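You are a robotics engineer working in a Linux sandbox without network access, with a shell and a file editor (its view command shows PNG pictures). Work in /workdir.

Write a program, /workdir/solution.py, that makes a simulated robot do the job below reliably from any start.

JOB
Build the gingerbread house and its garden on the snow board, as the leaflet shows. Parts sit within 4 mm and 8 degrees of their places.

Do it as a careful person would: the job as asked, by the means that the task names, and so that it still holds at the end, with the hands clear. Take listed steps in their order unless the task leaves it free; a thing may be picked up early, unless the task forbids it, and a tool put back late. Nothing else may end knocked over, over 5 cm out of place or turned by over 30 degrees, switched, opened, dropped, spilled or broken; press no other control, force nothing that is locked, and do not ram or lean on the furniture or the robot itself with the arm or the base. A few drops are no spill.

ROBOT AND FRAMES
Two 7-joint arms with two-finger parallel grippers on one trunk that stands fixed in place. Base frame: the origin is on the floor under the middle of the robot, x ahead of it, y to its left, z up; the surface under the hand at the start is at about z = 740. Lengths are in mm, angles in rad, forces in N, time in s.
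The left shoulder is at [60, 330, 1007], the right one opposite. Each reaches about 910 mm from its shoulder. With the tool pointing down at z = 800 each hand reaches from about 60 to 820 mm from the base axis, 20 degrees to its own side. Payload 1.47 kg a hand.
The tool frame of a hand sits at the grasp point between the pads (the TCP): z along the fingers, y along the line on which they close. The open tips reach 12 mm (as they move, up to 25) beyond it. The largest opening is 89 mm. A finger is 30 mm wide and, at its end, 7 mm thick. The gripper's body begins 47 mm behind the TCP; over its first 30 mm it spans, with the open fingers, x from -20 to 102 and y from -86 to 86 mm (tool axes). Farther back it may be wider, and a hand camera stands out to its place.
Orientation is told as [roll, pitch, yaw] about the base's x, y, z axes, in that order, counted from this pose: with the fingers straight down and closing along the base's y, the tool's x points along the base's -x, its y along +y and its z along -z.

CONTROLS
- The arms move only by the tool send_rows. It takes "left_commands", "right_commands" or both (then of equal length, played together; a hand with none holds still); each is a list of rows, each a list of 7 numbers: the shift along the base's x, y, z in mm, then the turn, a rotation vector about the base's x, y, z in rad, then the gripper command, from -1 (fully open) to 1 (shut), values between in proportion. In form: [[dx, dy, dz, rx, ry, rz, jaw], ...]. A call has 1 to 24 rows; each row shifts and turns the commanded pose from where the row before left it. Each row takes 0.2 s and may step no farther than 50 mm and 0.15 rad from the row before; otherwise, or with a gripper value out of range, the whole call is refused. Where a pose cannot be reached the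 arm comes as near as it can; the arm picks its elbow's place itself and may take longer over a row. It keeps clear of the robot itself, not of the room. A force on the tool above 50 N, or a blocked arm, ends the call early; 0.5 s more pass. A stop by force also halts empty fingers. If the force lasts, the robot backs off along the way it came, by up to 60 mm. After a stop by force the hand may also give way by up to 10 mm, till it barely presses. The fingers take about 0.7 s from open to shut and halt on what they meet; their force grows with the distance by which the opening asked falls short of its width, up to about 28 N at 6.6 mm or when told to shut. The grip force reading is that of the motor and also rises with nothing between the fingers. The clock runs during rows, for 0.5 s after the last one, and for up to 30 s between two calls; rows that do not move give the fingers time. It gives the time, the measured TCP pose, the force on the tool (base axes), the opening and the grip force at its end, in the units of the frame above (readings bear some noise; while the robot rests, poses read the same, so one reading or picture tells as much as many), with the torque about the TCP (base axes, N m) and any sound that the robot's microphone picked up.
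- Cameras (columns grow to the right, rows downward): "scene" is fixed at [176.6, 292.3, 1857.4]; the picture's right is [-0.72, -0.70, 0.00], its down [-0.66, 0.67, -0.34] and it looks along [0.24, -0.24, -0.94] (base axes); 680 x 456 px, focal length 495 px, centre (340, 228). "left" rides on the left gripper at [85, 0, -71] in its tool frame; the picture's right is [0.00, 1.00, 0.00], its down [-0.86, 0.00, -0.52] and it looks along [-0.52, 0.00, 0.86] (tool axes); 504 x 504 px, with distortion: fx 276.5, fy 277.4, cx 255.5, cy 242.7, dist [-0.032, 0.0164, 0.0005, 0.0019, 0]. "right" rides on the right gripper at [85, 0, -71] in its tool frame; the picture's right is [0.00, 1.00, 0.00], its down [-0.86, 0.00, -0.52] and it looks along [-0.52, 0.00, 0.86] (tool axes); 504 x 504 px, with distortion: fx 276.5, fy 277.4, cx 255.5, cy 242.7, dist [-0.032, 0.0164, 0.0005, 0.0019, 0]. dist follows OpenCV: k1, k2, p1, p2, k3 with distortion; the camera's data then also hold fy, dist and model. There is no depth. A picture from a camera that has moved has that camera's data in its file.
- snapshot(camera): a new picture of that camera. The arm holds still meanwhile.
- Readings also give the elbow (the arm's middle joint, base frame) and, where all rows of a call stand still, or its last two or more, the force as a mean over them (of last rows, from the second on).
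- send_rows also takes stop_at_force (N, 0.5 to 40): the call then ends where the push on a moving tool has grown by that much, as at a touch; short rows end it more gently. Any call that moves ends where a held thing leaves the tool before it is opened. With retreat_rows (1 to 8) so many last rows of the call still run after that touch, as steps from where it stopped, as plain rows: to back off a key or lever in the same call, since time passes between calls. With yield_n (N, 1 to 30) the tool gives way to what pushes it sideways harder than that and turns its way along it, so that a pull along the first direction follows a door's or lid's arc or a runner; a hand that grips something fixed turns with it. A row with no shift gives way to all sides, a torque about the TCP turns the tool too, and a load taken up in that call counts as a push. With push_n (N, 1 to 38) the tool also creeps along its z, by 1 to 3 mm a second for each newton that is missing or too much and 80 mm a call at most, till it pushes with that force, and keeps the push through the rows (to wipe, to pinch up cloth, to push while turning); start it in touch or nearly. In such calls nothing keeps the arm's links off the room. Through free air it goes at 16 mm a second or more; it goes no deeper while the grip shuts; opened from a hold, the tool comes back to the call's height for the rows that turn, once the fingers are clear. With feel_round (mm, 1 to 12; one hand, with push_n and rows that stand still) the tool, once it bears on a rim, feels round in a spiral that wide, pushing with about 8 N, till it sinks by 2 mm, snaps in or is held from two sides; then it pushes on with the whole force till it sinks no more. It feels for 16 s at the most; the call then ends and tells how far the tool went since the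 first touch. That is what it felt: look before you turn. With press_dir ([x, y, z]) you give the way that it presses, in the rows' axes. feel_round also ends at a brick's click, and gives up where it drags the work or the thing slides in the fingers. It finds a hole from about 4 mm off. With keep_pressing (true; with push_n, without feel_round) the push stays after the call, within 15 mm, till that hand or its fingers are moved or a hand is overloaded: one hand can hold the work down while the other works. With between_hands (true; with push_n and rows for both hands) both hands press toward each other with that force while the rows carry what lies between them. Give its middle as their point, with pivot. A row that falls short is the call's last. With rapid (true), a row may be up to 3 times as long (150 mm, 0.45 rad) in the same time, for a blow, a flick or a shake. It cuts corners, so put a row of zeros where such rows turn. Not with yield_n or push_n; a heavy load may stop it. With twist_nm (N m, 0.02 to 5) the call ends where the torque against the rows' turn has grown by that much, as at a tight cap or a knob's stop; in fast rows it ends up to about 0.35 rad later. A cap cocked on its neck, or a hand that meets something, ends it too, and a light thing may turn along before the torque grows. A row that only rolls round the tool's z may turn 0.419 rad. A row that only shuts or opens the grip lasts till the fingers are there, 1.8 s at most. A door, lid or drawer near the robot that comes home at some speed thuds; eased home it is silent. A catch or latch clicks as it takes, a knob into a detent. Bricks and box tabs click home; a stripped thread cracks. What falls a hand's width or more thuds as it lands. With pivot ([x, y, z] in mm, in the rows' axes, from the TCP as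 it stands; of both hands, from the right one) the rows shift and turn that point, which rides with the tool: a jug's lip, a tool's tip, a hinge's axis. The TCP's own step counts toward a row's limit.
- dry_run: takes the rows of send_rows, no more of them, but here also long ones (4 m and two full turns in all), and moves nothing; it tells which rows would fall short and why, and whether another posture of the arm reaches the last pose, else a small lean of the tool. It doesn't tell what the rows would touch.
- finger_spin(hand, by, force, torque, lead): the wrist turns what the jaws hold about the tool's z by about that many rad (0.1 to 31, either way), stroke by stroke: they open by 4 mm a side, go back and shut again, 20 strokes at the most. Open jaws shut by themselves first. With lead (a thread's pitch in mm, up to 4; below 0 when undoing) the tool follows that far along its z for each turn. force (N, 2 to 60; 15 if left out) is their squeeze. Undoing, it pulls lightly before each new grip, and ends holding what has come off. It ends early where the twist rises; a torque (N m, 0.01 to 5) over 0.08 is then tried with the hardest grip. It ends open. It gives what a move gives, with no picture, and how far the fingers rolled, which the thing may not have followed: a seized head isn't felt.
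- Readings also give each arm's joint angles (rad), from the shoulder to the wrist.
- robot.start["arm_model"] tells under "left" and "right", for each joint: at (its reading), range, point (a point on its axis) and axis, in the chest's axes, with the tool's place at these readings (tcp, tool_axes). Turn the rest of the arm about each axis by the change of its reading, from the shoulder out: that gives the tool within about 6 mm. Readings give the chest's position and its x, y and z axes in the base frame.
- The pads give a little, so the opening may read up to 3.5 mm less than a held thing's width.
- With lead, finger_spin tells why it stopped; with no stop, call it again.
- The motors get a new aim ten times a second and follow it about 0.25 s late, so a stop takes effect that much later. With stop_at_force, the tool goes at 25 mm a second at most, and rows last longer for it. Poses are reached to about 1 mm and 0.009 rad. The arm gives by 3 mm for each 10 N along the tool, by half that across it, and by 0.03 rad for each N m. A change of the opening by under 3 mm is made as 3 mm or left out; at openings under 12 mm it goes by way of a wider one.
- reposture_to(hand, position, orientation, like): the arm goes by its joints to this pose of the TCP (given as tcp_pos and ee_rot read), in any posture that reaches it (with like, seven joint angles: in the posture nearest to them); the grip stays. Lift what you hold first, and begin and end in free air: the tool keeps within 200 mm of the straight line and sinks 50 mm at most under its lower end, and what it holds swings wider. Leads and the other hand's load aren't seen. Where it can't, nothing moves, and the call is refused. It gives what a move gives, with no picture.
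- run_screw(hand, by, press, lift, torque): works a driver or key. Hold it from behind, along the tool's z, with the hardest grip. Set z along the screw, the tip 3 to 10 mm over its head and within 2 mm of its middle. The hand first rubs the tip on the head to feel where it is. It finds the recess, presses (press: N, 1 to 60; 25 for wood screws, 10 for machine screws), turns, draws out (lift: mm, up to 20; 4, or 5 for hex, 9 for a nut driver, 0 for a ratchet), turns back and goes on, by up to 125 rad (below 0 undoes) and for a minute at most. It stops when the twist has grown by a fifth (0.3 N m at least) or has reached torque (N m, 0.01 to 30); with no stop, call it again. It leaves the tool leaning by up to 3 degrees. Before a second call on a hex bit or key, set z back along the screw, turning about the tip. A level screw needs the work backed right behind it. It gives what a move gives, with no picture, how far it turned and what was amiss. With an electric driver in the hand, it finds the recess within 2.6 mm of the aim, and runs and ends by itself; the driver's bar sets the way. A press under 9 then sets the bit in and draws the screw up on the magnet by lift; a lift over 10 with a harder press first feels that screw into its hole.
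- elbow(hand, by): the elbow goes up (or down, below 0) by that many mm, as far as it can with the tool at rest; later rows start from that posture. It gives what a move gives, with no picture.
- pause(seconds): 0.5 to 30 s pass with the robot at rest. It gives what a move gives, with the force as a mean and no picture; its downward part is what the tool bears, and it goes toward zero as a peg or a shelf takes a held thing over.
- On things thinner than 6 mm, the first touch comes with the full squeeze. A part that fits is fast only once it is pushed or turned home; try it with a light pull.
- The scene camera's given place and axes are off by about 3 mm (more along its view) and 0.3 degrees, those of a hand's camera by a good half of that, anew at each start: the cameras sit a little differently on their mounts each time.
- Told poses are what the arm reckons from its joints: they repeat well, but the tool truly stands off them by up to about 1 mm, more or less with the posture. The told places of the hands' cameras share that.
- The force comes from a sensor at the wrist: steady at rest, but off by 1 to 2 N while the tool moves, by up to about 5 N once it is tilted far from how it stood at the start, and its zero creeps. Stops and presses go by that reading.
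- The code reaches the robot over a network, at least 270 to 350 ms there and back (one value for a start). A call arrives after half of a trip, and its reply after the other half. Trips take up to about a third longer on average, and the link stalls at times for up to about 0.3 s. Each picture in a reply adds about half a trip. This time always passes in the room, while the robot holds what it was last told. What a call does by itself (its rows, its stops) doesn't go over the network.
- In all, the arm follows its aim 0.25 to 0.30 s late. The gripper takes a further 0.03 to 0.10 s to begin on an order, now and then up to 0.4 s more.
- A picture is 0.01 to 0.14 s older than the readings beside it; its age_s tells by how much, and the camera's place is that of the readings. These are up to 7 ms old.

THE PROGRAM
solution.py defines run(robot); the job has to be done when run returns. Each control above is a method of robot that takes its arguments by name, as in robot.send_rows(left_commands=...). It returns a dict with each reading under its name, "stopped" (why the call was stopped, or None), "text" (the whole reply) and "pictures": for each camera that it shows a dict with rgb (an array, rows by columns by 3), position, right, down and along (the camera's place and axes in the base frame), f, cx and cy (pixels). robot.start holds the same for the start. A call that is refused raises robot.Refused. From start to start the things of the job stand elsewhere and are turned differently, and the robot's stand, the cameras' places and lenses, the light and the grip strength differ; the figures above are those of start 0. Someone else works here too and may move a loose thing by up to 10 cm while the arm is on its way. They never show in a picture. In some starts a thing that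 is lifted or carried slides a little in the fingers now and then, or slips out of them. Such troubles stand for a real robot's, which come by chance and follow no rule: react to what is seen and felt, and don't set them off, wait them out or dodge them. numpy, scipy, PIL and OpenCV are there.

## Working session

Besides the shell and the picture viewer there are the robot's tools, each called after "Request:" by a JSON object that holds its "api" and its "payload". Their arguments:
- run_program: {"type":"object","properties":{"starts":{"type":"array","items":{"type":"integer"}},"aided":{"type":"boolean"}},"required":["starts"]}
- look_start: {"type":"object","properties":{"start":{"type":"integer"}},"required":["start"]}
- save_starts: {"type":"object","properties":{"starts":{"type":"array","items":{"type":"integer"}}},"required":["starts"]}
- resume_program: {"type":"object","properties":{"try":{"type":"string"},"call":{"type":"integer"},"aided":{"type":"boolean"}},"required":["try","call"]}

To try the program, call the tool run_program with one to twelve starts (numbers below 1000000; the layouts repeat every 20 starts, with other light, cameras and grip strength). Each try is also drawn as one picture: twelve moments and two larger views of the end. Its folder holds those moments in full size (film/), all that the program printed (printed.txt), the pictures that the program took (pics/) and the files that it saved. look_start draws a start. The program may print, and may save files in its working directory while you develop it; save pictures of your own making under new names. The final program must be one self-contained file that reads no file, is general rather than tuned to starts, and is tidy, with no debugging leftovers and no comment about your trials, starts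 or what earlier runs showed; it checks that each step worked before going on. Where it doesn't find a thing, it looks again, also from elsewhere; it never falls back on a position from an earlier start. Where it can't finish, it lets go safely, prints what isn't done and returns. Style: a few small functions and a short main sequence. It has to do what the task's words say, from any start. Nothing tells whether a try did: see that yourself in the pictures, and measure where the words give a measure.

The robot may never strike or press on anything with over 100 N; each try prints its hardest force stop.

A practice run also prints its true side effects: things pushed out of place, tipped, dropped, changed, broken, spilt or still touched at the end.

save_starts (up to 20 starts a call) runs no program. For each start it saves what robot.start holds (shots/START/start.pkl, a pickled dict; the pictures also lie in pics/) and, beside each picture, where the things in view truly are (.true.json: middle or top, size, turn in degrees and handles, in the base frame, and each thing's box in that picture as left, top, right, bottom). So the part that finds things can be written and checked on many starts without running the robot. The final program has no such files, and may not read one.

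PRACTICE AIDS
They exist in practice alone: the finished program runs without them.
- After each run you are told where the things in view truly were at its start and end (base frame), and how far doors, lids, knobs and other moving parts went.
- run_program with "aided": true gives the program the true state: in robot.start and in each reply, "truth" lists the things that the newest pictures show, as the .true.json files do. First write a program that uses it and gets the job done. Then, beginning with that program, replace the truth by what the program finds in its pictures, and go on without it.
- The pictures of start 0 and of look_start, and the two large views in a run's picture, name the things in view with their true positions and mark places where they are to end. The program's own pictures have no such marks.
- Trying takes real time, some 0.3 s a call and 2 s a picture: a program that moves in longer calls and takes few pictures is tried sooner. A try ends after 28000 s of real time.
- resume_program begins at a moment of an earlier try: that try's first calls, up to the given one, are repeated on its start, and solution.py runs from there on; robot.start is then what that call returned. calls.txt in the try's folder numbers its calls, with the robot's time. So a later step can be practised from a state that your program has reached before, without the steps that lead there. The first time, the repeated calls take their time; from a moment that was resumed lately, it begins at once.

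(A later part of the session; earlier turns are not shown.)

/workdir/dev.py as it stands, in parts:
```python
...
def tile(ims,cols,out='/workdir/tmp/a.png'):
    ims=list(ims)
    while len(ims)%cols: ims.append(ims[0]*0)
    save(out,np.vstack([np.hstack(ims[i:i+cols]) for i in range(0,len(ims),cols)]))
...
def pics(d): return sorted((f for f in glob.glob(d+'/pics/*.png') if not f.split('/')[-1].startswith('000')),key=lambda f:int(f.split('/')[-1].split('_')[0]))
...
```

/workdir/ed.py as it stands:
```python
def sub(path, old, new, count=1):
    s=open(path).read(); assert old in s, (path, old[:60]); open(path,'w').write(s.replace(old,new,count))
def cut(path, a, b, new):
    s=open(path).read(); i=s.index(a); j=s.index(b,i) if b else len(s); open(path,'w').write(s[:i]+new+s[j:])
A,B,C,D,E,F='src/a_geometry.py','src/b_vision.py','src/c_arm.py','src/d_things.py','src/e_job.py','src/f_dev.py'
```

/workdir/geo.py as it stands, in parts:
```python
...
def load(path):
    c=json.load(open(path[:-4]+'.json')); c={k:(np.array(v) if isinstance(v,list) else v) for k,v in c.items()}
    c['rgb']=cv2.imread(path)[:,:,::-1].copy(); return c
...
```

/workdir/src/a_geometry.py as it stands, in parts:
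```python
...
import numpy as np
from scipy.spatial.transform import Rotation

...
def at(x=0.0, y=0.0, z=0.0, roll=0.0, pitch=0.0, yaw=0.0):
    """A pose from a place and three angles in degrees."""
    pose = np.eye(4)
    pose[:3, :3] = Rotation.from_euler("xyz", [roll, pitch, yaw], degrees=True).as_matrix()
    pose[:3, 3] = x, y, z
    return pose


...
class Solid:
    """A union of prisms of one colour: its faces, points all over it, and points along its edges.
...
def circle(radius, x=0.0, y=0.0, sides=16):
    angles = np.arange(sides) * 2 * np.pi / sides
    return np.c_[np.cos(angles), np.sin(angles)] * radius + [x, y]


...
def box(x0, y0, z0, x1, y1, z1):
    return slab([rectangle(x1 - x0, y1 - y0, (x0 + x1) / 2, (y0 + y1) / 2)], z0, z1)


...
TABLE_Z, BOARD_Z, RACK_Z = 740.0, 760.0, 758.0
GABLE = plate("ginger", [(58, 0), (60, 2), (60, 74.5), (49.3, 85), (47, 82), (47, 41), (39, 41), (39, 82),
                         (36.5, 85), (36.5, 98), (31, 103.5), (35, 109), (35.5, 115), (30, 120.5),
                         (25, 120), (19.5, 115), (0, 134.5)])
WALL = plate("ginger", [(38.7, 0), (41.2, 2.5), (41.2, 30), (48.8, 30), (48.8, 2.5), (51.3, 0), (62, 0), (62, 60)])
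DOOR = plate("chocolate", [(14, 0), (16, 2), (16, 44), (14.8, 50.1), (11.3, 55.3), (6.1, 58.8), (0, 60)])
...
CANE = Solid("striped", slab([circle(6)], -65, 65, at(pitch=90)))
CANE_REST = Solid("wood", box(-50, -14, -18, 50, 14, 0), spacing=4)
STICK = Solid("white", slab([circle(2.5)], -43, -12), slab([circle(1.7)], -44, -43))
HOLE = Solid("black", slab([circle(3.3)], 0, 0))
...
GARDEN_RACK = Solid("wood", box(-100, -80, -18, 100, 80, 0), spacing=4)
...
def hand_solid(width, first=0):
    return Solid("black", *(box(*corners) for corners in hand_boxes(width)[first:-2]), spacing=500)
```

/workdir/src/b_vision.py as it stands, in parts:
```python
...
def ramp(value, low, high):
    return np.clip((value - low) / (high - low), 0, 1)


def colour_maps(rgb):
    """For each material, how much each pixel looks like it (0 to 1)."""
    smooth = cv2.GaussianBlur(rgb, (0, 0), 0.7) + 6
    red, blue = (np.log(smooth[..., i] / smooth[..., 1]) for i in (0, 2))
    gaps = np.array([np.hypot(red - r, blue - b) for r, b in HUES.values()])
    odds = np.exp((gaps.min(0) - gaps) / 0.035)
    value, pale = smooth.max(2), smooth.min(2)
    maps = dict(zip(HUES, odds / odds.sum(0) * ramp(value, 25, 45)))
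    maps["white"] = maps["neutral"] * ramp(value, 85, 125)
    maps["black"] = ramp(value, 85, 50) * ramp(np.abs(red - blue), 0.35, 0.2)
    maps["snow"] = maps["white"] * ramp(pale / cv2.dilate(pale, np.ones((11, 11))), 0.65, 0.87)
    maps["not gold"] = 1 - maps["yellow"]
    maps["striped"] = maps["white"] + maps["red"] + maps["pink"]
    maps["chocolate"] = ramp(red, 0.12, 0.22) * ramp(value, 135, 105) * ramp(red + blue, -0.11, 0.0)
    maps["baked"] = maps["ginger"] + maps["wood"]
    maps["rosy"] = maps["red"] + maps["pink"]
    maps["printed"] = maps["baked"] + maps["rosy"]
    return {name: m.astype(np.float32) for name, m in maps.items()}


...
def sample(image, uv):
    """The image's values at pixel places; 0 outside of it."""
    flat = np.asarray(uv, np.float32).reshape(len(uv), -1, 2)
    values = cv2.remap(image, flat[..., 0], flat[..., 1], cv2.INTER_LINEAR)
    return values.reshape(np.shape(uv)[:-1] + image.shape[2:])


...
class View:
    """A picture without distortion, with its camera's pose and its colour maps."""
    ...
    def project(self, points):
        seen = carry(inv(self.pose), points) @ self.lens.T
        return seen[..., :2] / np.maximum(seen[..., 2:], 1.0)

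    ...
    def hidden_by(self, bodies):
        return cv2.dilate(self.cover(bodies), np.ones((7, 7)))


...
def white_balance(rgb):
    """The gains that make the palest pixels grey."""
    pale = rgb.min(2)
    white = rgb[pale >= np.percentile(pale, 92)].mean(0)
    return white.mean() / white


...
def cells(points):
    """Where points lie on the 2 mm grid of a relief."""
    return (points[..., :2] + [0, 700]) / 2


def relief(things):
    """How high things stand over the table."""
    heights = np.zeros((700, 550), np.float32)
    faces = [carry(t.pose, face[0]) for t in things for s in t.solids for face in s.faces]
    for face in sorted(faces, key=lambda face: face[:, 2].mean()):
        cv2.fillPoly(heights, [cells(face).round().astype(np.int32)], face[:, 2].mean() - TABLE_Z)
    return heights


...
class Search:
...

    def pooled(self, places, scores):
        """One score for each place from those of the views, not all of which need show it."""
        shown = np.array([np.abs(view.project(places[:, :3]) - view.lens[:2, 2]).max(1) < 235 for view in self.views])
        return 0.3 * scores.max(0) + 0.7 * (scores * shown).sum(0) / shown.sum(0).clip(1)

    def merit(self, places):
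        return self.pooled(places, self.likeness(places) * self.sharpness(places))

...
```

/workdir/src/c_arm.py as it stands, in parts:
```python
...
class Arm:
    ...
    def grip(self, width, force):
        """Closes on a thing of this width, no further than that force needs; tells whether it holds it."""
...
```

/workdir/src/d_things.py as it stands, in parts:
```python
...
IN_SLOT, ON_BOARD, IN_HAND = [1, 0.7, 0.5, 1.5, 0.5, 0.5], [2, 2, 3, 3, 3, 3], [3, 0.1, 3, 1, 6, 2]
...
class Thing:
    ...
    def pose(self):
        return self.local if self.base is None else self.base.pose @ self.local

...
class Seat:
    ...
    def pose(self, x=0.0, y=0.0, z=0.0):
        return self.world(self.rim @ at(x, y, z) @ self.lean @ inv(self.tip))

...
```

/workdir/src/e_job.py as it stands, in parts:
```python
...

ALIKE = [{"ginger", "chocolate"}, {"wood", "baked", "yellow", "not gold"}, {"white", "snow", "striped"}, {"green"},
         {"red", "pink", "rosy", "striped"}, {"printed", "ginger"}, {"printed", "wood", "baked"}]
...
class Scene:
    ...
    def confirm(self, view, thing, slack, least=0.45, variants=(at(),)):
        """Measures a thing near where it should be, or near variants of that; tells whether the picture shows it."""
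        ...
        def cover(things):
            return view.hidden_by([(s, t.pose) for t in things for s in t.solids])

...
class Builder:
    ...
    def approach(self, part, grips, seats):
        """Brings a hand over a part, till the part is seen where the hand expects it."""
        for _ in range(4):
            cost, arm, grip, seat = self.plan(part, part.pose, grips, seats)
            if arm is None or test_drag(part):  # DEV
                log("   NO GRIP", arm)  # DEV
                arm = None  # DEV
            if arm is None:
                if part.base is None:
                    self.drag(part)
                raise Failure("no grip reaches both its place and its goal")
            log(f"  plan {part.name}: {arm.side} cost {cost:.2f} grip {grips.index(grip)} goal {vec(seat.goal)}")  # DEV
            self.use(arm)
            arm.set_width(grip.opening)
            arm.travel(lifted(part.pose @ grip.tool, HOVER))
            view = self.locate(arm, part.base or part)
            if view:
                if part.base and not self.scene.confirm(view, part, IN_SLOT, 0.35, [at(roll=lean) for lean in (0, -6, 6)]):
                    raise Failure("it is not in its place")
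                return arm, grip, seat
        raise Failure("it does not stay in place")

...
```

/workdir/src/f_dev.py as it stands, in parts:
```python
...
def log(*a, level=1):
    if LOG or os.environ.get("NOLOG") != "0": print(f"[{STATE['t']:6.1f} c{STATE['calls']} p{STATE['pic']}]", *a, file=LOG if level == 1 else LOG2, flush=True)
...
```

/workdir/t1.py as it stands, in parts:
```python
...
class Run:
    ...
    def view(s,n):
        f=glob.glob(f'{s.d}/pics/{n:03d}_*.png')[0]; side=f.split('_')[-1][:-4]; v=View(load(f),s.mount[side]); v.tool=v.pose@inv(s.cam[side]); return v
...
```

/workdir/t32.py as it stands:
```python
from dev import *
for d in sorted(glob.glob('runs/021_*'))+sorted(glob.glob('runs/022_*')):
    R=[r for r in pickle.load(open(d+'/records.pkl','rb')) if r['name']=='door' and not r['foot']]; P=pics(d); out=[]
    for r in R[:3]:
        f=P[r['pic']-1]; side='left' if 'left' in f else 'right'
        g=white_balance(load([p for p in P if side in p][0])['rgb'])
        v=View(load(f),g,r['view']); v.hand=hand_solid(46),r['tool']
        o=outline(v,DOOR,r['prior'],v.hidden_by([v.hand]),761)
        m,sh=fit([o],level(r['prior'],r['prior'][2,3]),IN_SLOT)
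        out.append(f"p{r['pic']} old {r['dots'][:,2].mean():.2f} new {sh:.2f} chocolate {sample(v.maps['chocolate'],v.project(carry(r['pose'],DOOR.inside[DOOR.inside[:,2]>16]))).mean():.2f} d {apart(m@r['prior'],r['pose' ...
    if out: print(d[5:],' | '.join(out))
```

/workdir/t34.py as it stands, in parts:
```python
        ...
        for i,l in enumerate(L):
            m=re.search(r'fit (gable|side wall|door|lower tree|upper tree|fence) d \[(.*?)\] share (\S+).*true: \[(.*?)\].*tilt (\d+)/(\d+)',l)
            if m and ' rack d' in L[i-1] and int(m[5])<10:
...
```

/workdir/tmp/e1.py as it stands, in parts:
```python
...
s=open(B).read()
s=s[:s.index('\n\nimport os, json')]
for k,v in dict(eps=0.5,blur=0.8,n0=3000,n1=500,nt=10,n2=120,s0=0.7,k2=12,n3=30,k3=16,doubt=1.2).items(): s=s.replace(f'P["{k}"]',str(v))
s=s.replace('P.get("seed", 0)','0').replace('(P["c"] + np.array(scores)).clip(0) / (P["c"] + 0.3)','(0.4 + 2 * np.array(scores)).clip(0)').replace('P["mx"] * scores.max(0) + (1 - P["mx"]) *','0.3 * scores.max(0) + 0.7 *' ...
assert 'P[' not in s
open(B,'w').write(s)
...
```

```bash
cd /workdir && grep -n "p61\]\|p49\]" runs/023_start144/log2.txt | cut -c1-230; echo; grep "p29\]" runs/023_start142/log2.txt | cut -c1-230; for s in 143 146 147 154 157; do echo "--- $s"; grep -n -B2 "FAIL t\|FAIL no\|FAIL it is" runs/023_start$s/log.txt | cut -c1-190 | grep -v STOP; done
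```

```text
116:[1027.8 c434 p49]    find door None [429.8  99.4 759.6  -2.1   1.2 -83.1] like [0.67 0.38 0.59] sharp [0.92 0.42 0.38] shares [0.94 0.   0.  ] -> 0.16 true: [1.5 4.8 0.7] yaw 1 tilt 9/2
117:[1027.8 c434 p49]    find door None [550.1 135.1 773.7  20.8  77.7 -72.9] like [0.67 0.67 0.17] sharp [0.74 0.49 0.48] shares [0.  0.  0.4] -> 0.00 true: [ -15.6 -110.3   17.5] yaw -9 tilt 9/79
118:[1027.8 c434 p49]    find door None [538.9 122.7 778.9  97.1 -86.3   1.4] like [0.67 0.68 0.32] sharp [0.63 0.46 0.56] shares [0.  0.  0.8] -> 0.02 true: [  4.5 106.  -20.9] yaw -83 tilt 9/90
119:[1027.8 c434 p49]    find door None [454.8  55.9 775.  -80.1 -88.7  -3. ] like [0.68 0.65 0.71] sharp [0.7  0.43 0.54] shares [0.   0.7  0.83] -> 0.12 true: [ 14.5 -14.   14.1] yaw -79 tilt 9/90
120:[1027.8 c434 p49]    find door None [ 453.9   77.2  819.  -162.9   78.4  -66.1] like [0.66 0.54 0.66] sharp [0.58 0.44 0.52] shares [0.   0.46 0.28] -> 0.04 true: [23.1 16.8 -2.1] yaw -16 tilt 9/101
121:[1027.8 c434 p49]    find door None [431.   99.5 757.2  -9.1   1.4 -82.3] like [0.69 0.62 0.64] sharp [0.95 0.51 0.49] shares [0.86 0.   0.  ] -> 0.14 true: [ 1.4 -0.5  3.2] yaw 0 tilt 9/9
122:[1027.8 c434 p49]    find door None [537.1 132.9 787.9  23.2  88.2 -58.9] like [0.65 0.64 0.47] sharp [0.89 0.51 0.76] shares [0.   0.   0.67] -> 0.03 true: [  -2.8 -104.9   -9.1] yaw -23 tilt 9/88
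123:[1027.8 c434 p49]    find door None [537.9 132.7 788.7  94.7 -87.7   3.3] like [0.66 0.66 0.4 ] sharp [0.77 0.47 0.7 ] shares [0.   0.   0.69] -> 0.02 true: [ -2.9 105.7  -9.9] yaw -85 tilt 9/90
124:[1027.8 c434 p49]    find door None [ 456.4   57.   781.2  136.5   88.1 -127.2] like [0.67 0.64 0.72] sharp [0.82 0.46 0.56] shares [0.   0.62 0.73] -> 0.09 true: [-9.5 15.9 12.8] yaw 45 tilt 9/91
125:[1027.8 c434 p49]    find door None [456.1  58.9 780.1 -15.7 -83.4 -69.8] like [0.66 0.59 0.71] sharp [0.79 0.45 0.54] shares [0.   0.43 0.76] -> 0.08 true: [  4.8 -17.2  11.4] yaw -12 tilt 9/84
126:[1027.8 c434 p49]    find door None [429.9  99.3 759.5   0.6  -1.   96.3] like [0.65 0.3  0.56] sharp [0.87 0.41 0.36] shares [0.9 0.  0. ] -> 0.14 true: [-1.4 -5.6  0.6] yaw 2 tilt 9/1
127:[1027.8 c434 p49]    find door snow board [432.   89.8 746.9   0.1   0.  -84.4] like [0.61 0.48 0.56] sharp [0.41 0.39 0.32] shares [0.2 0.  0. ] -> 0.02 true: [-7.8  4.9 13.1] yaw 2 tilt 9/0
128:[1027.8 c434 p49]    find door garden rack [ 568.5 -147.4  746.2    0.9    0.1  -90.3] like [0.2  0.11 0.14] sharp [0.36 0.57 0.41] shares [0.   0.33 0.22] -> 0.00 true: [-244.9 -132.9   15.4] yaw 8 tilt 9/1
129:[1252.3 c541 p61]    find door None [ 546.9   69.9  775.1  109.2   88.  -152.5] like [0.67 0.66 0.67] sharp [0.55 0.64 0.61] shares [0.   0.62 0.  ] -> 0.07 true: [  0.3 108.    5. ] yaw 69 tilt 0/91
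130:[1252.3 c541 p61]    find door None [541.3 118.9 774.2  15.4  80.7 -65.4] like [0.68 0.58 0.65] sharp [0.63 0.65 0.59] shares [0.   0.49 0.  ] -> 0.04 true: [  -6.5 -109.4  -16.6] yaw -19 tilt 0/81
131:[1252.3 c541 p61]    find door None [538.4 129.  777.1  77.3 -85.6  19.9] like [0.69 0.69 0.67] sharp [0.68 0.69 0.52] shares [0.   0.87 0.  ] -> 0.11 true: [ -7.5 107.3  -3.1] yaw 76 tilt 0/89
132:[1252.3 c541 p61]    find door None [543.7  65.  789.9 168.9  71.2 -97.4] like [0.69 0.7  0.69] sharp [0.63 0.54 0.6 ] shares [0.   0.79 0.  ] -> 0.08 true: [  8.1 106.3   4.3] yaw 13 tilt 0/108
133:[1252.3 c541 p61]    find door None [517.9  99.4 842.   88.1  33.7   2.9] like [0.69 0.41 0.52] sharp [0.56 0.39 0.33] shares [0.48 0.28 0.24] -> 0.06 true: [-33.7 -99.6 -27.1] yaw -87 tilt 0/88
134:[1252.3 c541 p61]    find door None [539.  125.5 774.8  34.7 -73.9  62.1] like [0.68 0.7  0.67] sharp [0.75 0.88 0.53] shares [0.   0.84 0.  ] -> 0.11 true: [-19.4 106.3  -7.9] yaw 34 tilt 0/77
135:[1252.3 c541 p61]    find door None [542.7  74.4 766.8  33.3  73.3 127.7] like [0.68 0.71 0.66] sharp [0.56 0.96 0.59] shares [0.   0.87 0.  ] -> 0.13 true: [ 11.6 106.2  -7.1] yaw -32 tilt 0/76
136:[1252.3 c541 p61]    find door None [ 546.5   70.5  786.9   88.3   82.4 -176.1] like [0.65 0.7  0.68] sharp [0.69 0.91 0.5 ] shares [0.   0.87 0.  ] -> 0.12 true: [ 23.4 107.1  -0.9] yaw -88 tilt 0/90
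137:[1252.3 c541 p61]    find door None [543.8 122.6 815.7  92.1 -14.4   2.5] like [0.66 0.53 0.58] sharp [0.8  0.6  0.48] shares [0.   0.43 0.17] -> 0.03 true: [-116.1   -8.    -0.9] yaw -87 tilt 0/92
138:[1252.3 c541 p61]    find door None [538.2 129.9 787.3  33.7  87.9 -50.6] like [0.67 0.66 0.64] sharp [0.86 0.64 0.53] shares [0.   0.75 0.  ] -> 0.07 true: [   8.  -107.     0.2] yaw -33 tilt 0/88
139:[1252.3 c541 p61]    find door None [533.6 132.9 767.3  26.7  75.1 -55.5] like [0.69 0.63 0.68] sharp [0.43 0.64 0.45] shares [0.   0.66 0.  ] -> 0.06 true: [ -15.4 -102.1    3.1] yaw -29 tilt 0/77
140:[1252.3 c541 p61]    find door snow board [432.   87.9 747.2  -3.   -0.1 -84.2] like [0.53 0.67 0.57] sharp [0.57 0.33 0.53] shares [0.41 0.   0.64] -> 0.08 true: [-0.7  1.5  0.9] yaw 0 tilt 0/3
141:[1252.3 c541 p61]    find door garden rack [ 568.6 -146.6  746.2    0.1   -0.   -90.3] like [0.14 0.14 0.14] sharp [0.36 0.37 0.46] shares [0.21 0.   0.17] -> 0.00 true: [-234.9 -134.7    2.1] yaw 6 tilt 0/0

[ 505.8 c236 p29]    find door None [413.   21.2 777.3 106.3  14.4 176.8] like [0.61 0.73 0.83] sharp [0.67 0.71 1.02] shares [0.   0.6  0.78] -> 0.27 true: [ 39.7  12.  -13.1] yaw -89 tilt 64/106
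[ 505.8 c236 p29]    find door None [407.5  27.6 761.6  90.   -0.  166. ] like [0.64 0.78 0.79] sharp [0.5  0.64 0.89] shares [0.   0.53 0.57] -> 0.20 true: [ 36.2  12.4 -23.1] yaw -78 tilt 64/90
[ 505.8 c236 p29]    find door None [412.2  22.9 761.7  90.   -0.1 172. ] like [0.63 0.78 0.82] sharp [0.5  0.58 0.93] shares [0.   0.57 0.65] -> 0.24 true: [ 40.6  12.2 -15.5] yaw -84 tilt 64/90
[ 505.8 c236 p29]    find door None [417.8  81.1 761.6  90.   -0.   -7.3] like [0.65 0.77 0.78] sharp [0.5  0.57 0.91] shares [0.   0.52 0.74] -> 0.24 true: [-38.7  12.4  13.3] yaw -85 tilt 64/90
[ 505.8 c236 p29]    find door None [417.7  81.5 761.7  90.    0.2  -6.6] like [0.66 0.77 0.77] sharp [0.51 0.57 0.9 ] shares [0.   0.46 0.73] -> 0.22 true: [-39.   12.2  13.3] yaw -85 tilt 64/90
[ 505.8 c236 p29]    find door None [409.5  23.4 776.3 106.6  -0.6 167.6] like [0.62 0.76 0.81] sharp [0.63 0.72 1.07] shares [0.   0.54 0.62] -> 0.19 true: [ 38.8   0.6 -18.2] yaw -80 tilt 64/107
[ 505.8 c236 p29]    find door None [413.3  32.  794.9 123.1   2.1 173.6] like [0.59 0.87 0.82] sharp [0.6  0.62 0.98] shares [0.   0.69 0.6 ] -> 0.19 true: [ 41.  -12.7 -13.8] yaw -86 tilt 64/123
[ 505.8 c236 p29]    find door None [417.   84.3 779.4  83.6  -1.8   0.1] like [0.55 0.77 0.76] sharp [0.6  0.78 0.75] shares [0.   0.6  0.66] -> 0.14 true: [-43.3  -8.6  10.5] yaw 88 tilt 64/84
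[ 505.8 c236 p29]    find door None [417.6  84.  764.5  82.2  -1.9  -2.7] like [0.61 0.76 0.75] sharp [0.6  0.68 0.85] shares [0.   0.71 0.71] -> 0.16 true: [-41.3   4.9  14.1] yaw -89 tilt 64/82
[ 505.8 c236 p29]    find door None [416.   29.8 793.8  95.8  20.3 174.4] like [0.51 0.81 0.81] sharp [0.83 0.64 0.91] shares [0.   0.39 0.69] -> 0.17 true: [ 47.3  -2.7 -20.6] yaw -86 tilt 64/95
[ 505.8 c236 p29]    find door None [419.6  76.3 777.2 104.6  15.2  -7.4] like [0.61 0.75 0.83] sharp [0.56 0.5  0.73] shares [0.   0.49 0.71] -> 0.18 true: [-38.6  -3.6  11.1] yaw -85 tilt 64/104
[ 505.8 c236 p29]    find door snow board [372.5  51.7 746.6  -0.4   0.1 -92.1] like [0.66 0.54 0.71] sharp [0.41 0.42 0.35] shares [0.19 0.   0.  ] -> 0.02 true: [ 8.6  1.6 -2.6] yaw 0 tilt 64/0
[ 505.8 c236 p29]    find door garden rack [ 509.6 -200.   746.3    0.4   -0.2  -98.8] like [0.18 0.1  0.14] sharp [0.42 0.45 0.53] shares [0.2  0.4  0.37] -> 0.00 true: [-219.3 -171.    -0.5] yaw 7 tilt 64/0
--- 143
38-[ 164.2 c71 p9]    hand gable pinch 26.6 width 6.5 true: [ 0.7 -0.   1. ] yaw -0 tilt 3/3
40:[ 166.1 c72 p9]    FAIL transfer stopped in row 3 (left hand): the held thing left the tool; the commanded pose is now the measured one 0.1 2.4
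--
131-[ 573.6 c275 p33]    grip 1.5 width 15.9 force 0.1
132-[ 576.2 c277 p33]    grip 2.2 width 14.9 force 0.1
133:[ 576.2 c277 p33]    FAIL transfer the fingers missed it 0.1 14.9
134:[ 576.2 c277 p33]    FAIL the fingers missed it true: [ 0.3 -0.3 -0.6] yaw 0 tilt 0/0
--- 146
96-[ 396.4 c189 p23]    grip 1.5 width 15.7 force 0.1
97-[ 399.0 c191 p23]    grip 2.2 width 14.9 force 0.0
98:[ 399.0 c191 p23]    FAIL transfer the fingers missed it 0.0 14.9
99:[ 399.0 c191 p23]    FAIL the fingers missed it true: [ 0.  -0.7  0.1] yaw -0 tilt 0/0
--
280-[1145.8 c559 p68]   plan yellow lollipop: right cost 2.27 grip 0 goal [ 27. -80.  32.   0.   0.  60.]
281-[1159.3 c565 p69]    fit yellow lollipop d [-0.1  3.4 -0.2 -1.5  0.   0.3] share 0.43 n 190 true: [ -7.  -10.1   5.4] yaw -57 tilt 103/80
282:[1159.3 c565 p69]    FAIL it is not in its place true: [-7.  -7.   5.5] yaw -55 tilt 103/80
--- 147
31-[ 138.9 c57 p7]    grip 0.8 width 6.4 force 26.0
33:[ 143.2 c60 p7]    FAIL transfer stopped in row 5 (left hand): the held thing left the tool; the commanded pose is now the measured one 0.0 2.8
--
46-[ 258.2 c108 p12]    grip 0.8 width 71.2 force 11.5
48:[ 262.3 c111 p12]    FAIL transfer stopped in row 5 (left hand): the held thing left the tool; the commanded pose is now the measured one 0.2 68.4
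--
155-[ 747.2 c346 p38]    grip 1.5 width 16.0 force 0.0
156-[ 749.8 c348 p38]    grip 2.2 width 14.8 force 0.0
157:[ 749.8 c348 p38]    FAIL transfer the fingers missed it 0.0 14.8
158:[ 749.8 c348 p38]    FAIL the fingers missed it true: [-0.  -0.9 -0.3] yaw 0 tilt 0/0
--- 154
271-[1125.1 c539 p63]    grip 2.2 width 21.2 force 13.2
273:[1136.6 c544 p63]    FAIL transfer stopped in row 7 (right hand): the held thing left the tool; the commanded pose is now the measured one 0.1 16.0
--- 157
254-[1074.5 c511 p61]    TEXT ['heard: thud']
255:[1074.5 c511 p61]    FAIL transfer stopped in row 12 (left hand): the held thing left the tool; the commanded pose is now the measured one 0.0 16.9
--
260-[1107.6 c529 p64]    NO GRIP None
261-[1143.7 c535 p64]    drag right [ 502.5 -182.   778.9  180.     0.     0. ] [ 432.7 -182.2  775.9  179.9    0.    -0.2] [ 0.2  0.7 -0.8]
262:[1145.5 c536 p64]    FAIL no grip reaches both its place and its goal true: [-1.2  0.2 -0.5] yaw 78 tilt 79/77
```

```bash
cd /workdir && export OMP_NUM_THREADS=1; cat > t35.py <<'EOF'
from dev import *
out={'door':[],'gable':[],'rack':[]}
for d in sorted(glob.glob('runs/02[123]_*')):
    R=pickle.load(open(d+'/records.pkl','rb')); P=pics(d); G={s:white_balance(load([p for p in P if s in p][0])['rgb']) for s in('left','right')}
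    for r in R:
        if r['foot'] or r['name'] not in('door','side wall','gable') or len(r['dots'])<40 or r['dots'][:,2].mean()<0.6: continue
        f=P[r['pic']-1]; v=View(load(f),G['left' if 'left' in f else 'right'],r['view'])
        solid={'door':DOOR,'gable':GABLE,'side wall':WALL}[r['name']]
        m=cv2.erode(v.cover([(solid,r['pose'])]),np.ones((4,4)))*(1-v.hidden_by([(hand_solid(30),r['tool']),(hand_solid(46),r['tool']),(GARDEN_RACK if 0 else HOLE,at())]))
        low=Solid('x',box(-70,-4,-1,70,4,15)); m*=1-v.cover([(low,r['pose'])])*(r['pose'][2,2]>.9)
        sm=cv2.GaussianBlur(v.rgb,(0,0),0.7)+6; px=sm[m>0]
        if len(px)>30: out['door' if solid is DOOR else 'gable'].append(px[np.random.permutation(len(px))[:150]])
pickle.dump(out,open('tmp/px.pkl','wb'))
ims=[]
for lo,hi in((0,40),(40,55),(55,75),(75,110),(110,260)):
    im=np.full((400,400,3),255,np.uint8)
    for k in range(-10,11): 
        cv2.line(im,(int(50+k*40),0),(int(50+k*40),400),(220,220,220) if k else (0,0,0)); cv2.line(im,(0,int(80+k*40)),(400,int(80+k*40)),(220,220,220) if k else (0,0,0))
    for name,c in(('gable',(255,120,0)),('door',(0,0,255))):
        px=np.vstack(out[name]); px=px[(px.max(1)>=lo)&(px.max(1)<hi)]; print(lo,name,len(px)); px=px[np.random.permutation(len(px))[:2500]]
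        for p in px: cv2.circle(im,(int(50+400*np.log(p[0]/p[1])),int(80-400*np.log(p[2]/p[1]))),0,c,-1)
    cv2.putText(im,f'{lo}-{hi}',(5,20),0,.6,(0,0,0),2); ims.append(im)
tile(ims,3)
EOF
python3 t35.py
```

```text
0 gable 45
0 door 905
40 gable 301
40 door 2912
55 gable 1916
55 door 1525
75 gable 7807
75 door 441
110 gable 8381
110 door 551
```

View /workdir/tmp/a.png

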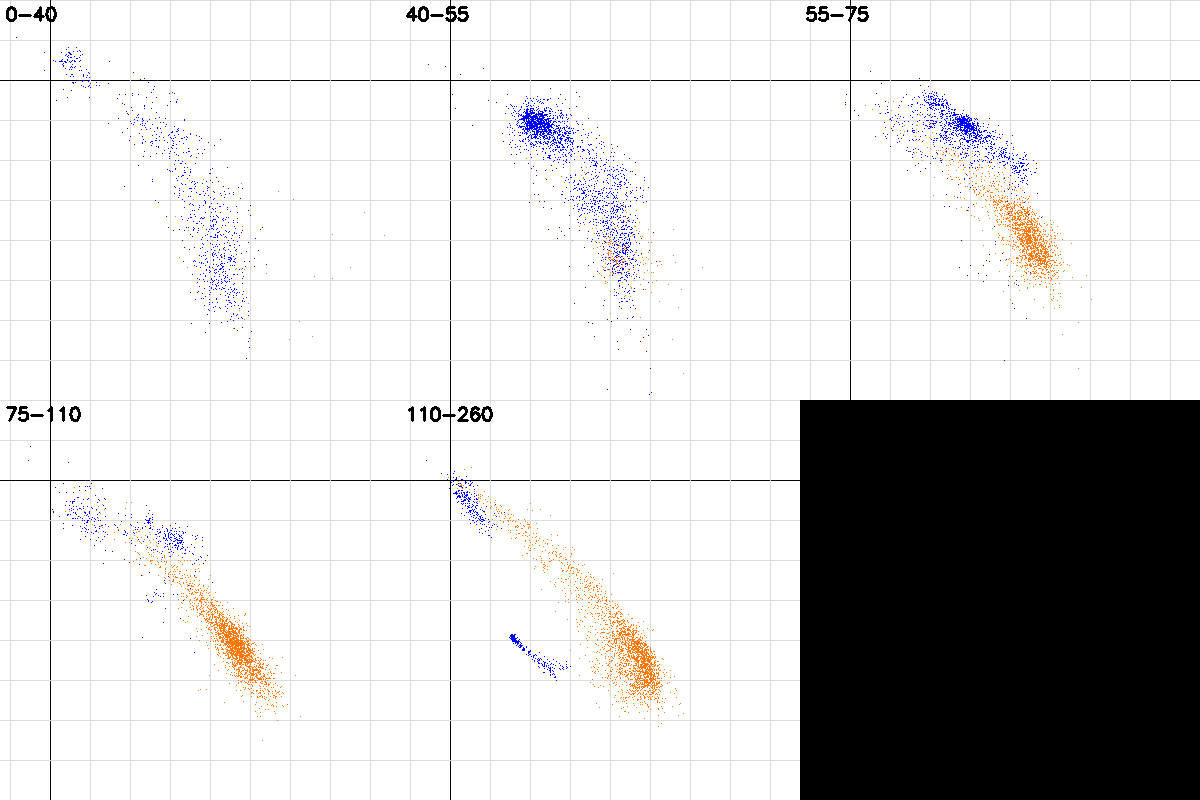

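```bash
cd /workdir && export OMP_NUM_THREADS=1; cat t26.py; python3 - <<'EOF'
from ed import *
sub(B,'ramp(red, 0.12, 0.22) * ramp(value, 135, 105) * ramp(red + blue, -0.11, 0.0)','ramp(red, 0.12, 0.22) * ramp(value / np.maximum(55, 140 + 270 * blue), 1.2, 0.9) * ramp(red + blue, -0.2, -0.05)')
sub(A,'CANE_REST = Solid("wood", box(-50, -14, -18, 50, 14, 0), spacing=4)','CANE_REST = Solid("wood", box(-50, -14, -18, 50, 14, -6), spacing=4)')
sub(E,'''                if part.base and not self.scene.confirm(view, part, IN_SLOT, 0.35, [at(roll=lean) for lean in (0, -6, 6)]):
''','''                leans = [at(roll=lean) for lean in ((0, -6, 6) if grip.width < 10 else [0])]
                if part.base and not self.scene.confirm(view, part, IN_SLOT, 0.35, leans):
''')
EOF
python3 t26.py | tail -40 | cut -c1-150
```

```text
# builds the list of finder cases -> tmp/cases.pkl
from t22 import *
cases=[]
for fn in sorted(glob.glob('runs/*/finds.pkl')):
    d=os.path.dirname(fn); F=pickle.load(open(fn,'rb')); seen=[]
    for k,f in enumerate(F):
        n,pose,base,found,sway=f['things'][f['index']]
        if not any(sway) or f['radius']>600: continue
        name=TRUE_NAME.get(n,TRUE_NAME.get(n.split()[-1],n))
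        ts=[t for t in f['truth'] if t['name']==name and t['centre'][2]>700]
        twins=[p for i,(m,p,b,fo,s) in enumerate(f['things']) if m==n and i!=f['index']]
        if twins and ts:
            sc=Scene(); part=[p for p in sc.parts if p.name==n][0]
            mid=carry(twins[0],part.solids[0].middle)
            near=min(ts,key=lambda t:np.linalg.norm(t['centre']-mid))
            if np.linalg.norm(near['centre']-mid)<15: ts=[t for t in ts if t is not near]
        if len(ts)!=1: continue
        t=ts[0]
        if np.hypot(*(np.array(t['centre'][:2])-f['near']))>min(170,f['radius']): continue
        key=(n,len(f['views']),*t['centre'])
        same=[s for s in seen if s[:2]==key[:2] and np.linalg.norm(np.subtract(s[2:],key[2:]))<4]
        if len(same)>=1: continue
        seen.append(key); cases.append((d,k,t))
        print(len(cases)-1,d[5:],k,n,[v[0] for v in f['views']],t['centre'],t['yaw'],t['tilt'])
pickle.dump(cases,open('tmp/cases.pkl','wb'))
37 022_start127 18 upper tree [92, 93, 94] [406.0, -69.0, 787.0] -28.0 42
38 022_start127 19 upper tree [105, 106, 107] [415.0, -128.0, 798.0] -179.0 39
39 022_start127 20 fence [113, 114, 115] [560.0, -229.0, 743.0] -93.0 90
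40 022_start128 9 door [4, 5, 6] [532.0, -166.0, 761.0] -81.0 90
41 022_start128 10 lower tree [12, 13, 14] [504.0, -274.0, 756.0] -88.0 117
42 022_start128 11 upper tree [25, 26, 27] [599.0, -230.0, 792.0] -72.0 0
43 022_start128 12 fence [37, 38, 39] [600.0, -155.0, 769.0] -82.0 0
44 022_start129 9 lower tree [12, 13, 14] [615.0, -345.0, 774.0] -90.0 13
45 022_start129 10 lower tree [15] [615.0, -345.0, 774.0] -90.0 13
46 022_start129 11 lower tree [25, 26, 27] [541.0, -119.0, 782.0] -73.0 15
47 022_start129 12 upper tree [37, 38, 39] [669.0, -306.0, 792.0] -108.0 0
48 022_start129 13 fence [45, 46, 47] [681.0, -244.0, 765.0] -94.0 73
49 022_start130 9 door [4, 5, 6] [431.0, 56.0, 776.0] -164.0 90
50 022_start130 10 lower tree [15, 16, 17] [467.0, -366.0, 756.0] -104.0 118
51 022_start130 11 upper tree [28, 29, 30] [595.0, -396.0, 784.0] -103.0 39
52 022_start130 12 fence [44, 45, 46] [684.0, -312.0, 743.0] -103.0 90
53 022_start131 9 door [4, 5, 6] [455.0, -195.0, 772.0] -90.0 69
54 022_start131 10 door [7] [455.0, -195.0, 772.0] -90.0 69
55 022_start131 15 door [16] [649.0, -382.0, 756.0] 72.0 90
56 022_start131 16 door [17, 18, 19] [649.0, -382.0, 756.0] 72.0 90
57 022_start131 18 upper tree [33, 34, 35] [476.0, -329.0, 761.0] 11.0 90
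58 022_start131 19 fence [45, 46, 47] [495.0, -204.0, 769.0] -90.0 0
59 023_start140 9 gable [14, 15, 16] [604.0, 400.0, 815.0] -92.0 0
60 023_start140 10 door [44, 45, 46] [464.0, -130.0, 777.0] -90.0 0
61 023_start142 9 door [27, 28, 29] [374.0, 43.0, 774.0] -92.0 64
62 023_start143 10 gable [10, 11, 12] [406.0, -13.0, 763.0] 92.0 90
63 023_start143 11 roof panel [34, 35, 36] [421.0, 315.0, 751.0] -84.0 0
64 023_start144 9 side wall [16, 17, 18] [557.0, 411.0, 763.0] -111.0 90
65 023_start144 10 side wall [24, 25, 26] [337.0, -68.0, 755.0] 22.0 90
66 023_start144 11 side wall [33, 34, 35] [399.0, -3.0, 810.0] 6.0 90
67 023_start144 12 door [47, 48, 49] [436.0, 98.0, 790.0] -82.0 9
68 023_start144 13 door [59, 60, 61] [435.0, 89.0, 778.0] -84.0 0
69 023_start146 9 roof panel [24, 25, 26] [357.0, -345.0, 751.0] -89.0 0
70 023_start146 10 yellow lollipop [70, 71, 72] [646.0, -491.0, 755.0] -5.0 103
71 023_start147 9 gable [8, 9, 10] [628.0, 317.0, 763.0] -75.0 90
72 023_start147 10 gable [13, 14, 15] [636.0, 452.0, 752.0] 8.0 95
73 023_start147 11 roof panel [39, 40, 41] [337.0, 387.0, 751.0] -151.0 0
74 023_start154 9 red lollipop [64, 65, 66] [632.0, -352.0, 748.0] 7.0 78
75 023_start157 10 red lollipop [62, 63, 64] [507.0, -169.0, 748.0] 150.0 79
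76 023_start157 11 red lollipop [65, 66, 67] [478.0, -153.0, 748.0] -135.0 78
```

```bash
cd /workdir && export OMP_NUM_THREADS=1; python3 t27.py | tail -16; python3 t32.py | cut -c1-200
```

```text
 1 BAD door        v2 s 0.29 right 0.23 err 12.1 tilt  85/ 90  3s
22 BAD gable       v3 s 0.11 right 0.00 err 216.0 tilt  90/ 21  6s
32 BAD lower tree  v3 s 0.30 right 0.00 err  6.3 tilt  19/ 18  5s
35 BAD upper tree  v3 s 0.39 right 0.38 err  4.3 tilt 108/114  5s
37 BAD upper tree  v3 s 0.39 right 0.00 err  8.0 tilt  51/ 42  4s
61 BAD door        v3 s 0.28 right 0.00 err 43.7 tilt  90/ 64  4s
67 BAD door        v3 s 0.14 right 0.00 err 86.1 tilt  90/  9  4s
68 BAD door        v3 s 0.12 right 0.05 err 69.4 tilt  90/  0  4s
59 of 67 scores [0.17, 0.18, 0.21, 0.22, 0.22, 0.22, 0.23, 0.23] time 4.9
021_start107 p3 old 0.64 new 0.86 chocolate 0.88 d 0.1 | p5 old 0.31 new 0.00 chocolate 0.00 d 0.7 | p5 old 0.23 new 0.00 chocolate 0.00 d 0.8
021_start109 p19 old 0.39 new 0.73 chocolate 0.78 d 0.1 | p22 old 0.72 new 0.71 chocolate 0.66 d 0.2
021_start110 p19 old 0.55 new 0.96 chocolate 0.84 d 0.0 | p22 old 0.67 new 0.39 chocolate 0.87 d 2.2
021_start112 p19 old 0.57 new 0.97 chocolate 0.65 d 0.0 | p22 old 0.83 new 0.57 chocolate 0.75 d 2.1
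021_start113 p19 old 0.58 new 0.92 chocolate 0.87 d 0.0 | p22 old 0.68 new 0.68 chocolate 0.92 d 0.9
021_start115 p19 old 0.50 new 0.92 chocolate 0.84 d 0.0 | p22 old 0.68 new 0.66 chocolate 0.86 d 0.8
021_start116 p19 old 0.72 new 0.87 chocolate 0.89 d 0.0 | p31 old nan new 0.00 chocolate 0.00 d 0.0 | p31 old nan new 0.00 chocolate 0.00 d 0.0
021_start118 p19 old 0.67 new 0.71 chocolate 0.90 d 0.3 | p26 old 0.63 new 0.59 chocolate 0.61 d 0.9
021_start119 p19 old 0.61 new 0.55 chocolate 0.83 d 0.0 | p22 old 0.65 new 0.68 chocolate 0.79 d 0.7
022_start126 p3 old 0.62 new 0.97 chocolate 0.86 d 0.0 | p7 old 0.69 new 0.74 chocolate 0.93 d 1.4 | p8 old 0.00 new 0.00 chocolate 0.00 d 0.0
022_start127 p3 old 0.53 new 0.91 chocolate 0.78 d 0.0 | p7 old 0.54 new 0.45 chocolate 0.85 d 0.5 | p10 old 0.97 new 0.99 chocolate 0.86 d 1.1
022_start128 p3 old 0.61 new 0.64 chocolate 0.77 d 0.1 | p7 old 0.71 new 0.70 chocolate 0.87 d 0.6 | p10 old 0.93 new 0.95 chocolate 0.90 d 1.5
022_start129 p3 old 0.53 new 0.78 chocolate 0.87 d 0.0 | p6 old 0.96 new 0.96 chocolate 0.86 d 1.1
022_start130 p3 old 0.53 new 0.95 chocolate 0.81 d 0.0 | p7 old 0.83 new 0.85 chocolate 0.93 d 0.2 | p8 old 0.99 new 0.96 chocolate 0.08 d 1.6
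022_start131 p3 old 0.78 new 0.73 chocolate 0.78 d 0.1 | p7 old 0.16 new 0.12 chocolate 0.28 d 2.2 | p11 old 0.35 new 0.38 chocolate 0.56 d 5.4
```

View /workdir/tmp/a.png

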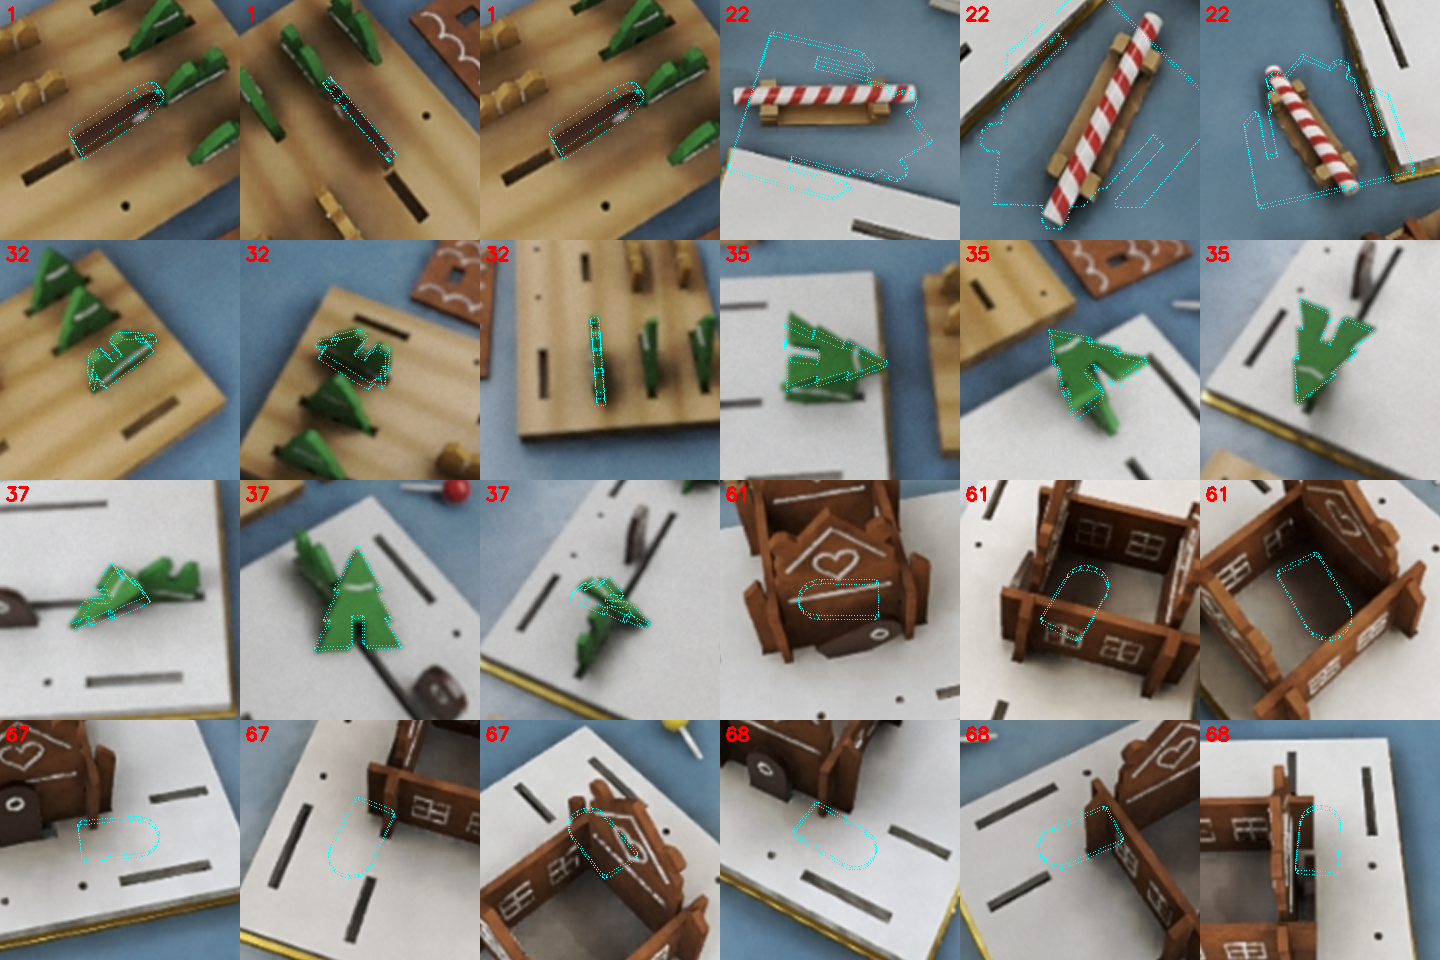

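```bash
cd /workdir && export OMP_NUM_THREADS=1; cp -r src tmp/src_bak1; python3 - <<'EOF'
from ed import *
sub(A,'from scipy.spatial','from scipy.ndimage import binary_fill_holes\nfrom scipy.spatial')
sub(B,'''    """How high things stand over the table."""''','''    """How high things stand over the table; a room with walls all round counts as solid."""''')
sub(B,'''- TABLE_Z)
    return heights
''','''- TABLE_Z)
    return np.where(binary_fill_holes(heights > 60) & (heights < 60), np.float32(70), heights)
''')
cut(B,'    def pooled(self','    def merit(','''    def shows(self, view, places):
        """Whether places lie in a view's picture, and not behind the relief."""
        rays = places[:, None, :3] + (view.pose[:3, 3] - places[:, None, :3]) * np.linspace(0.04, 0.3, 20)[:, None]
        clear = (rays[..., 2] > TABLE_Z + sample(self.relief, cells(rays))).all(1)
        return clear & (np.abs(view.project(places[:, :3]) - view.lens[:2, 2]).max(1) < 235)

    def pooled(self, places, scores):
        """One score for each place from those of the views that show it."""
        shown = np.array([self.shows(view, places) for view in self.views]) + Q[0]
        return 0.3 * (scores * shown.clip(Q[1], 1)).max(0) + 0.7 * (scores * shown).sum(0) / shown.sum(0).clip(Q[2])

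''')
open(B,'a').write('\nimport os, json\nQ = json.loads(os.environ.get("Q", "[0, 0, 1]"))\n')
sub(E,'{"ginger", "chocolate"}, ','{"chocolate"}, ')
EOF
for q in "[0,0,1]" "[0.15,0.5,1.5]"; do echo $q; Q=$q python3 t27.py | tail -16; done
```

```text
[0,0,1]
 1 BAD door        v2 s 0.26 right 0.19 err  8.9 tilt 120/ 90  3s
22 BAD gable       v3 s 0.11 right 0.00 err 216.0 tilt  90/ 21  6s
32 BAD lower tree  v3 s 0.30 right 0.00 err  6.3 tilt  19/ 18  5s
37 BAD upper tree  v3 s 0.38 right 0.38 err  6.8 tilt  48/ 42  5s
61 BAD door        v3 s 0.24 right 0.20 err 11.5 tilt  45/ 64  4s
68 BAD door        v3 s 0.15 right 0.04 err 69.4 tilt  90/  0  5s
61 of 67 scores [0.17, 0.18, 0.21, 0.22, 0.22, 0.22, 0.23, 0.24] time 5.3
[0.15,0.5,1.5]
 1 BAD door        v2 s 0.28 right 0.25 err  4.1 tilt 106/ 90  3s
22 BAD gable       v3 s 0.12 right 0.00 err 216.0 tilt  90/ 21  7s
32 BAD lower tree  v3 s 0.30 right 0.00 err  6.3 tilt  19/ 18  6s
37 BAD upper tree  v3 s 0.45 right 0.37 err  6.9 tilt  49/ 42  5s
61 BAD door        v3 s 0.22 right 0.00 err 17.0 tilt  48/ 64  5s
68 BAD door        v3 s 0.12 right 0.04 err 69.4 tilt  90/  0  5s
61 of 67 scores [0.17, 0.18, 0.19, 0.21, 0.22, 0.22, 0.22, 0.23] time 5.7
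```

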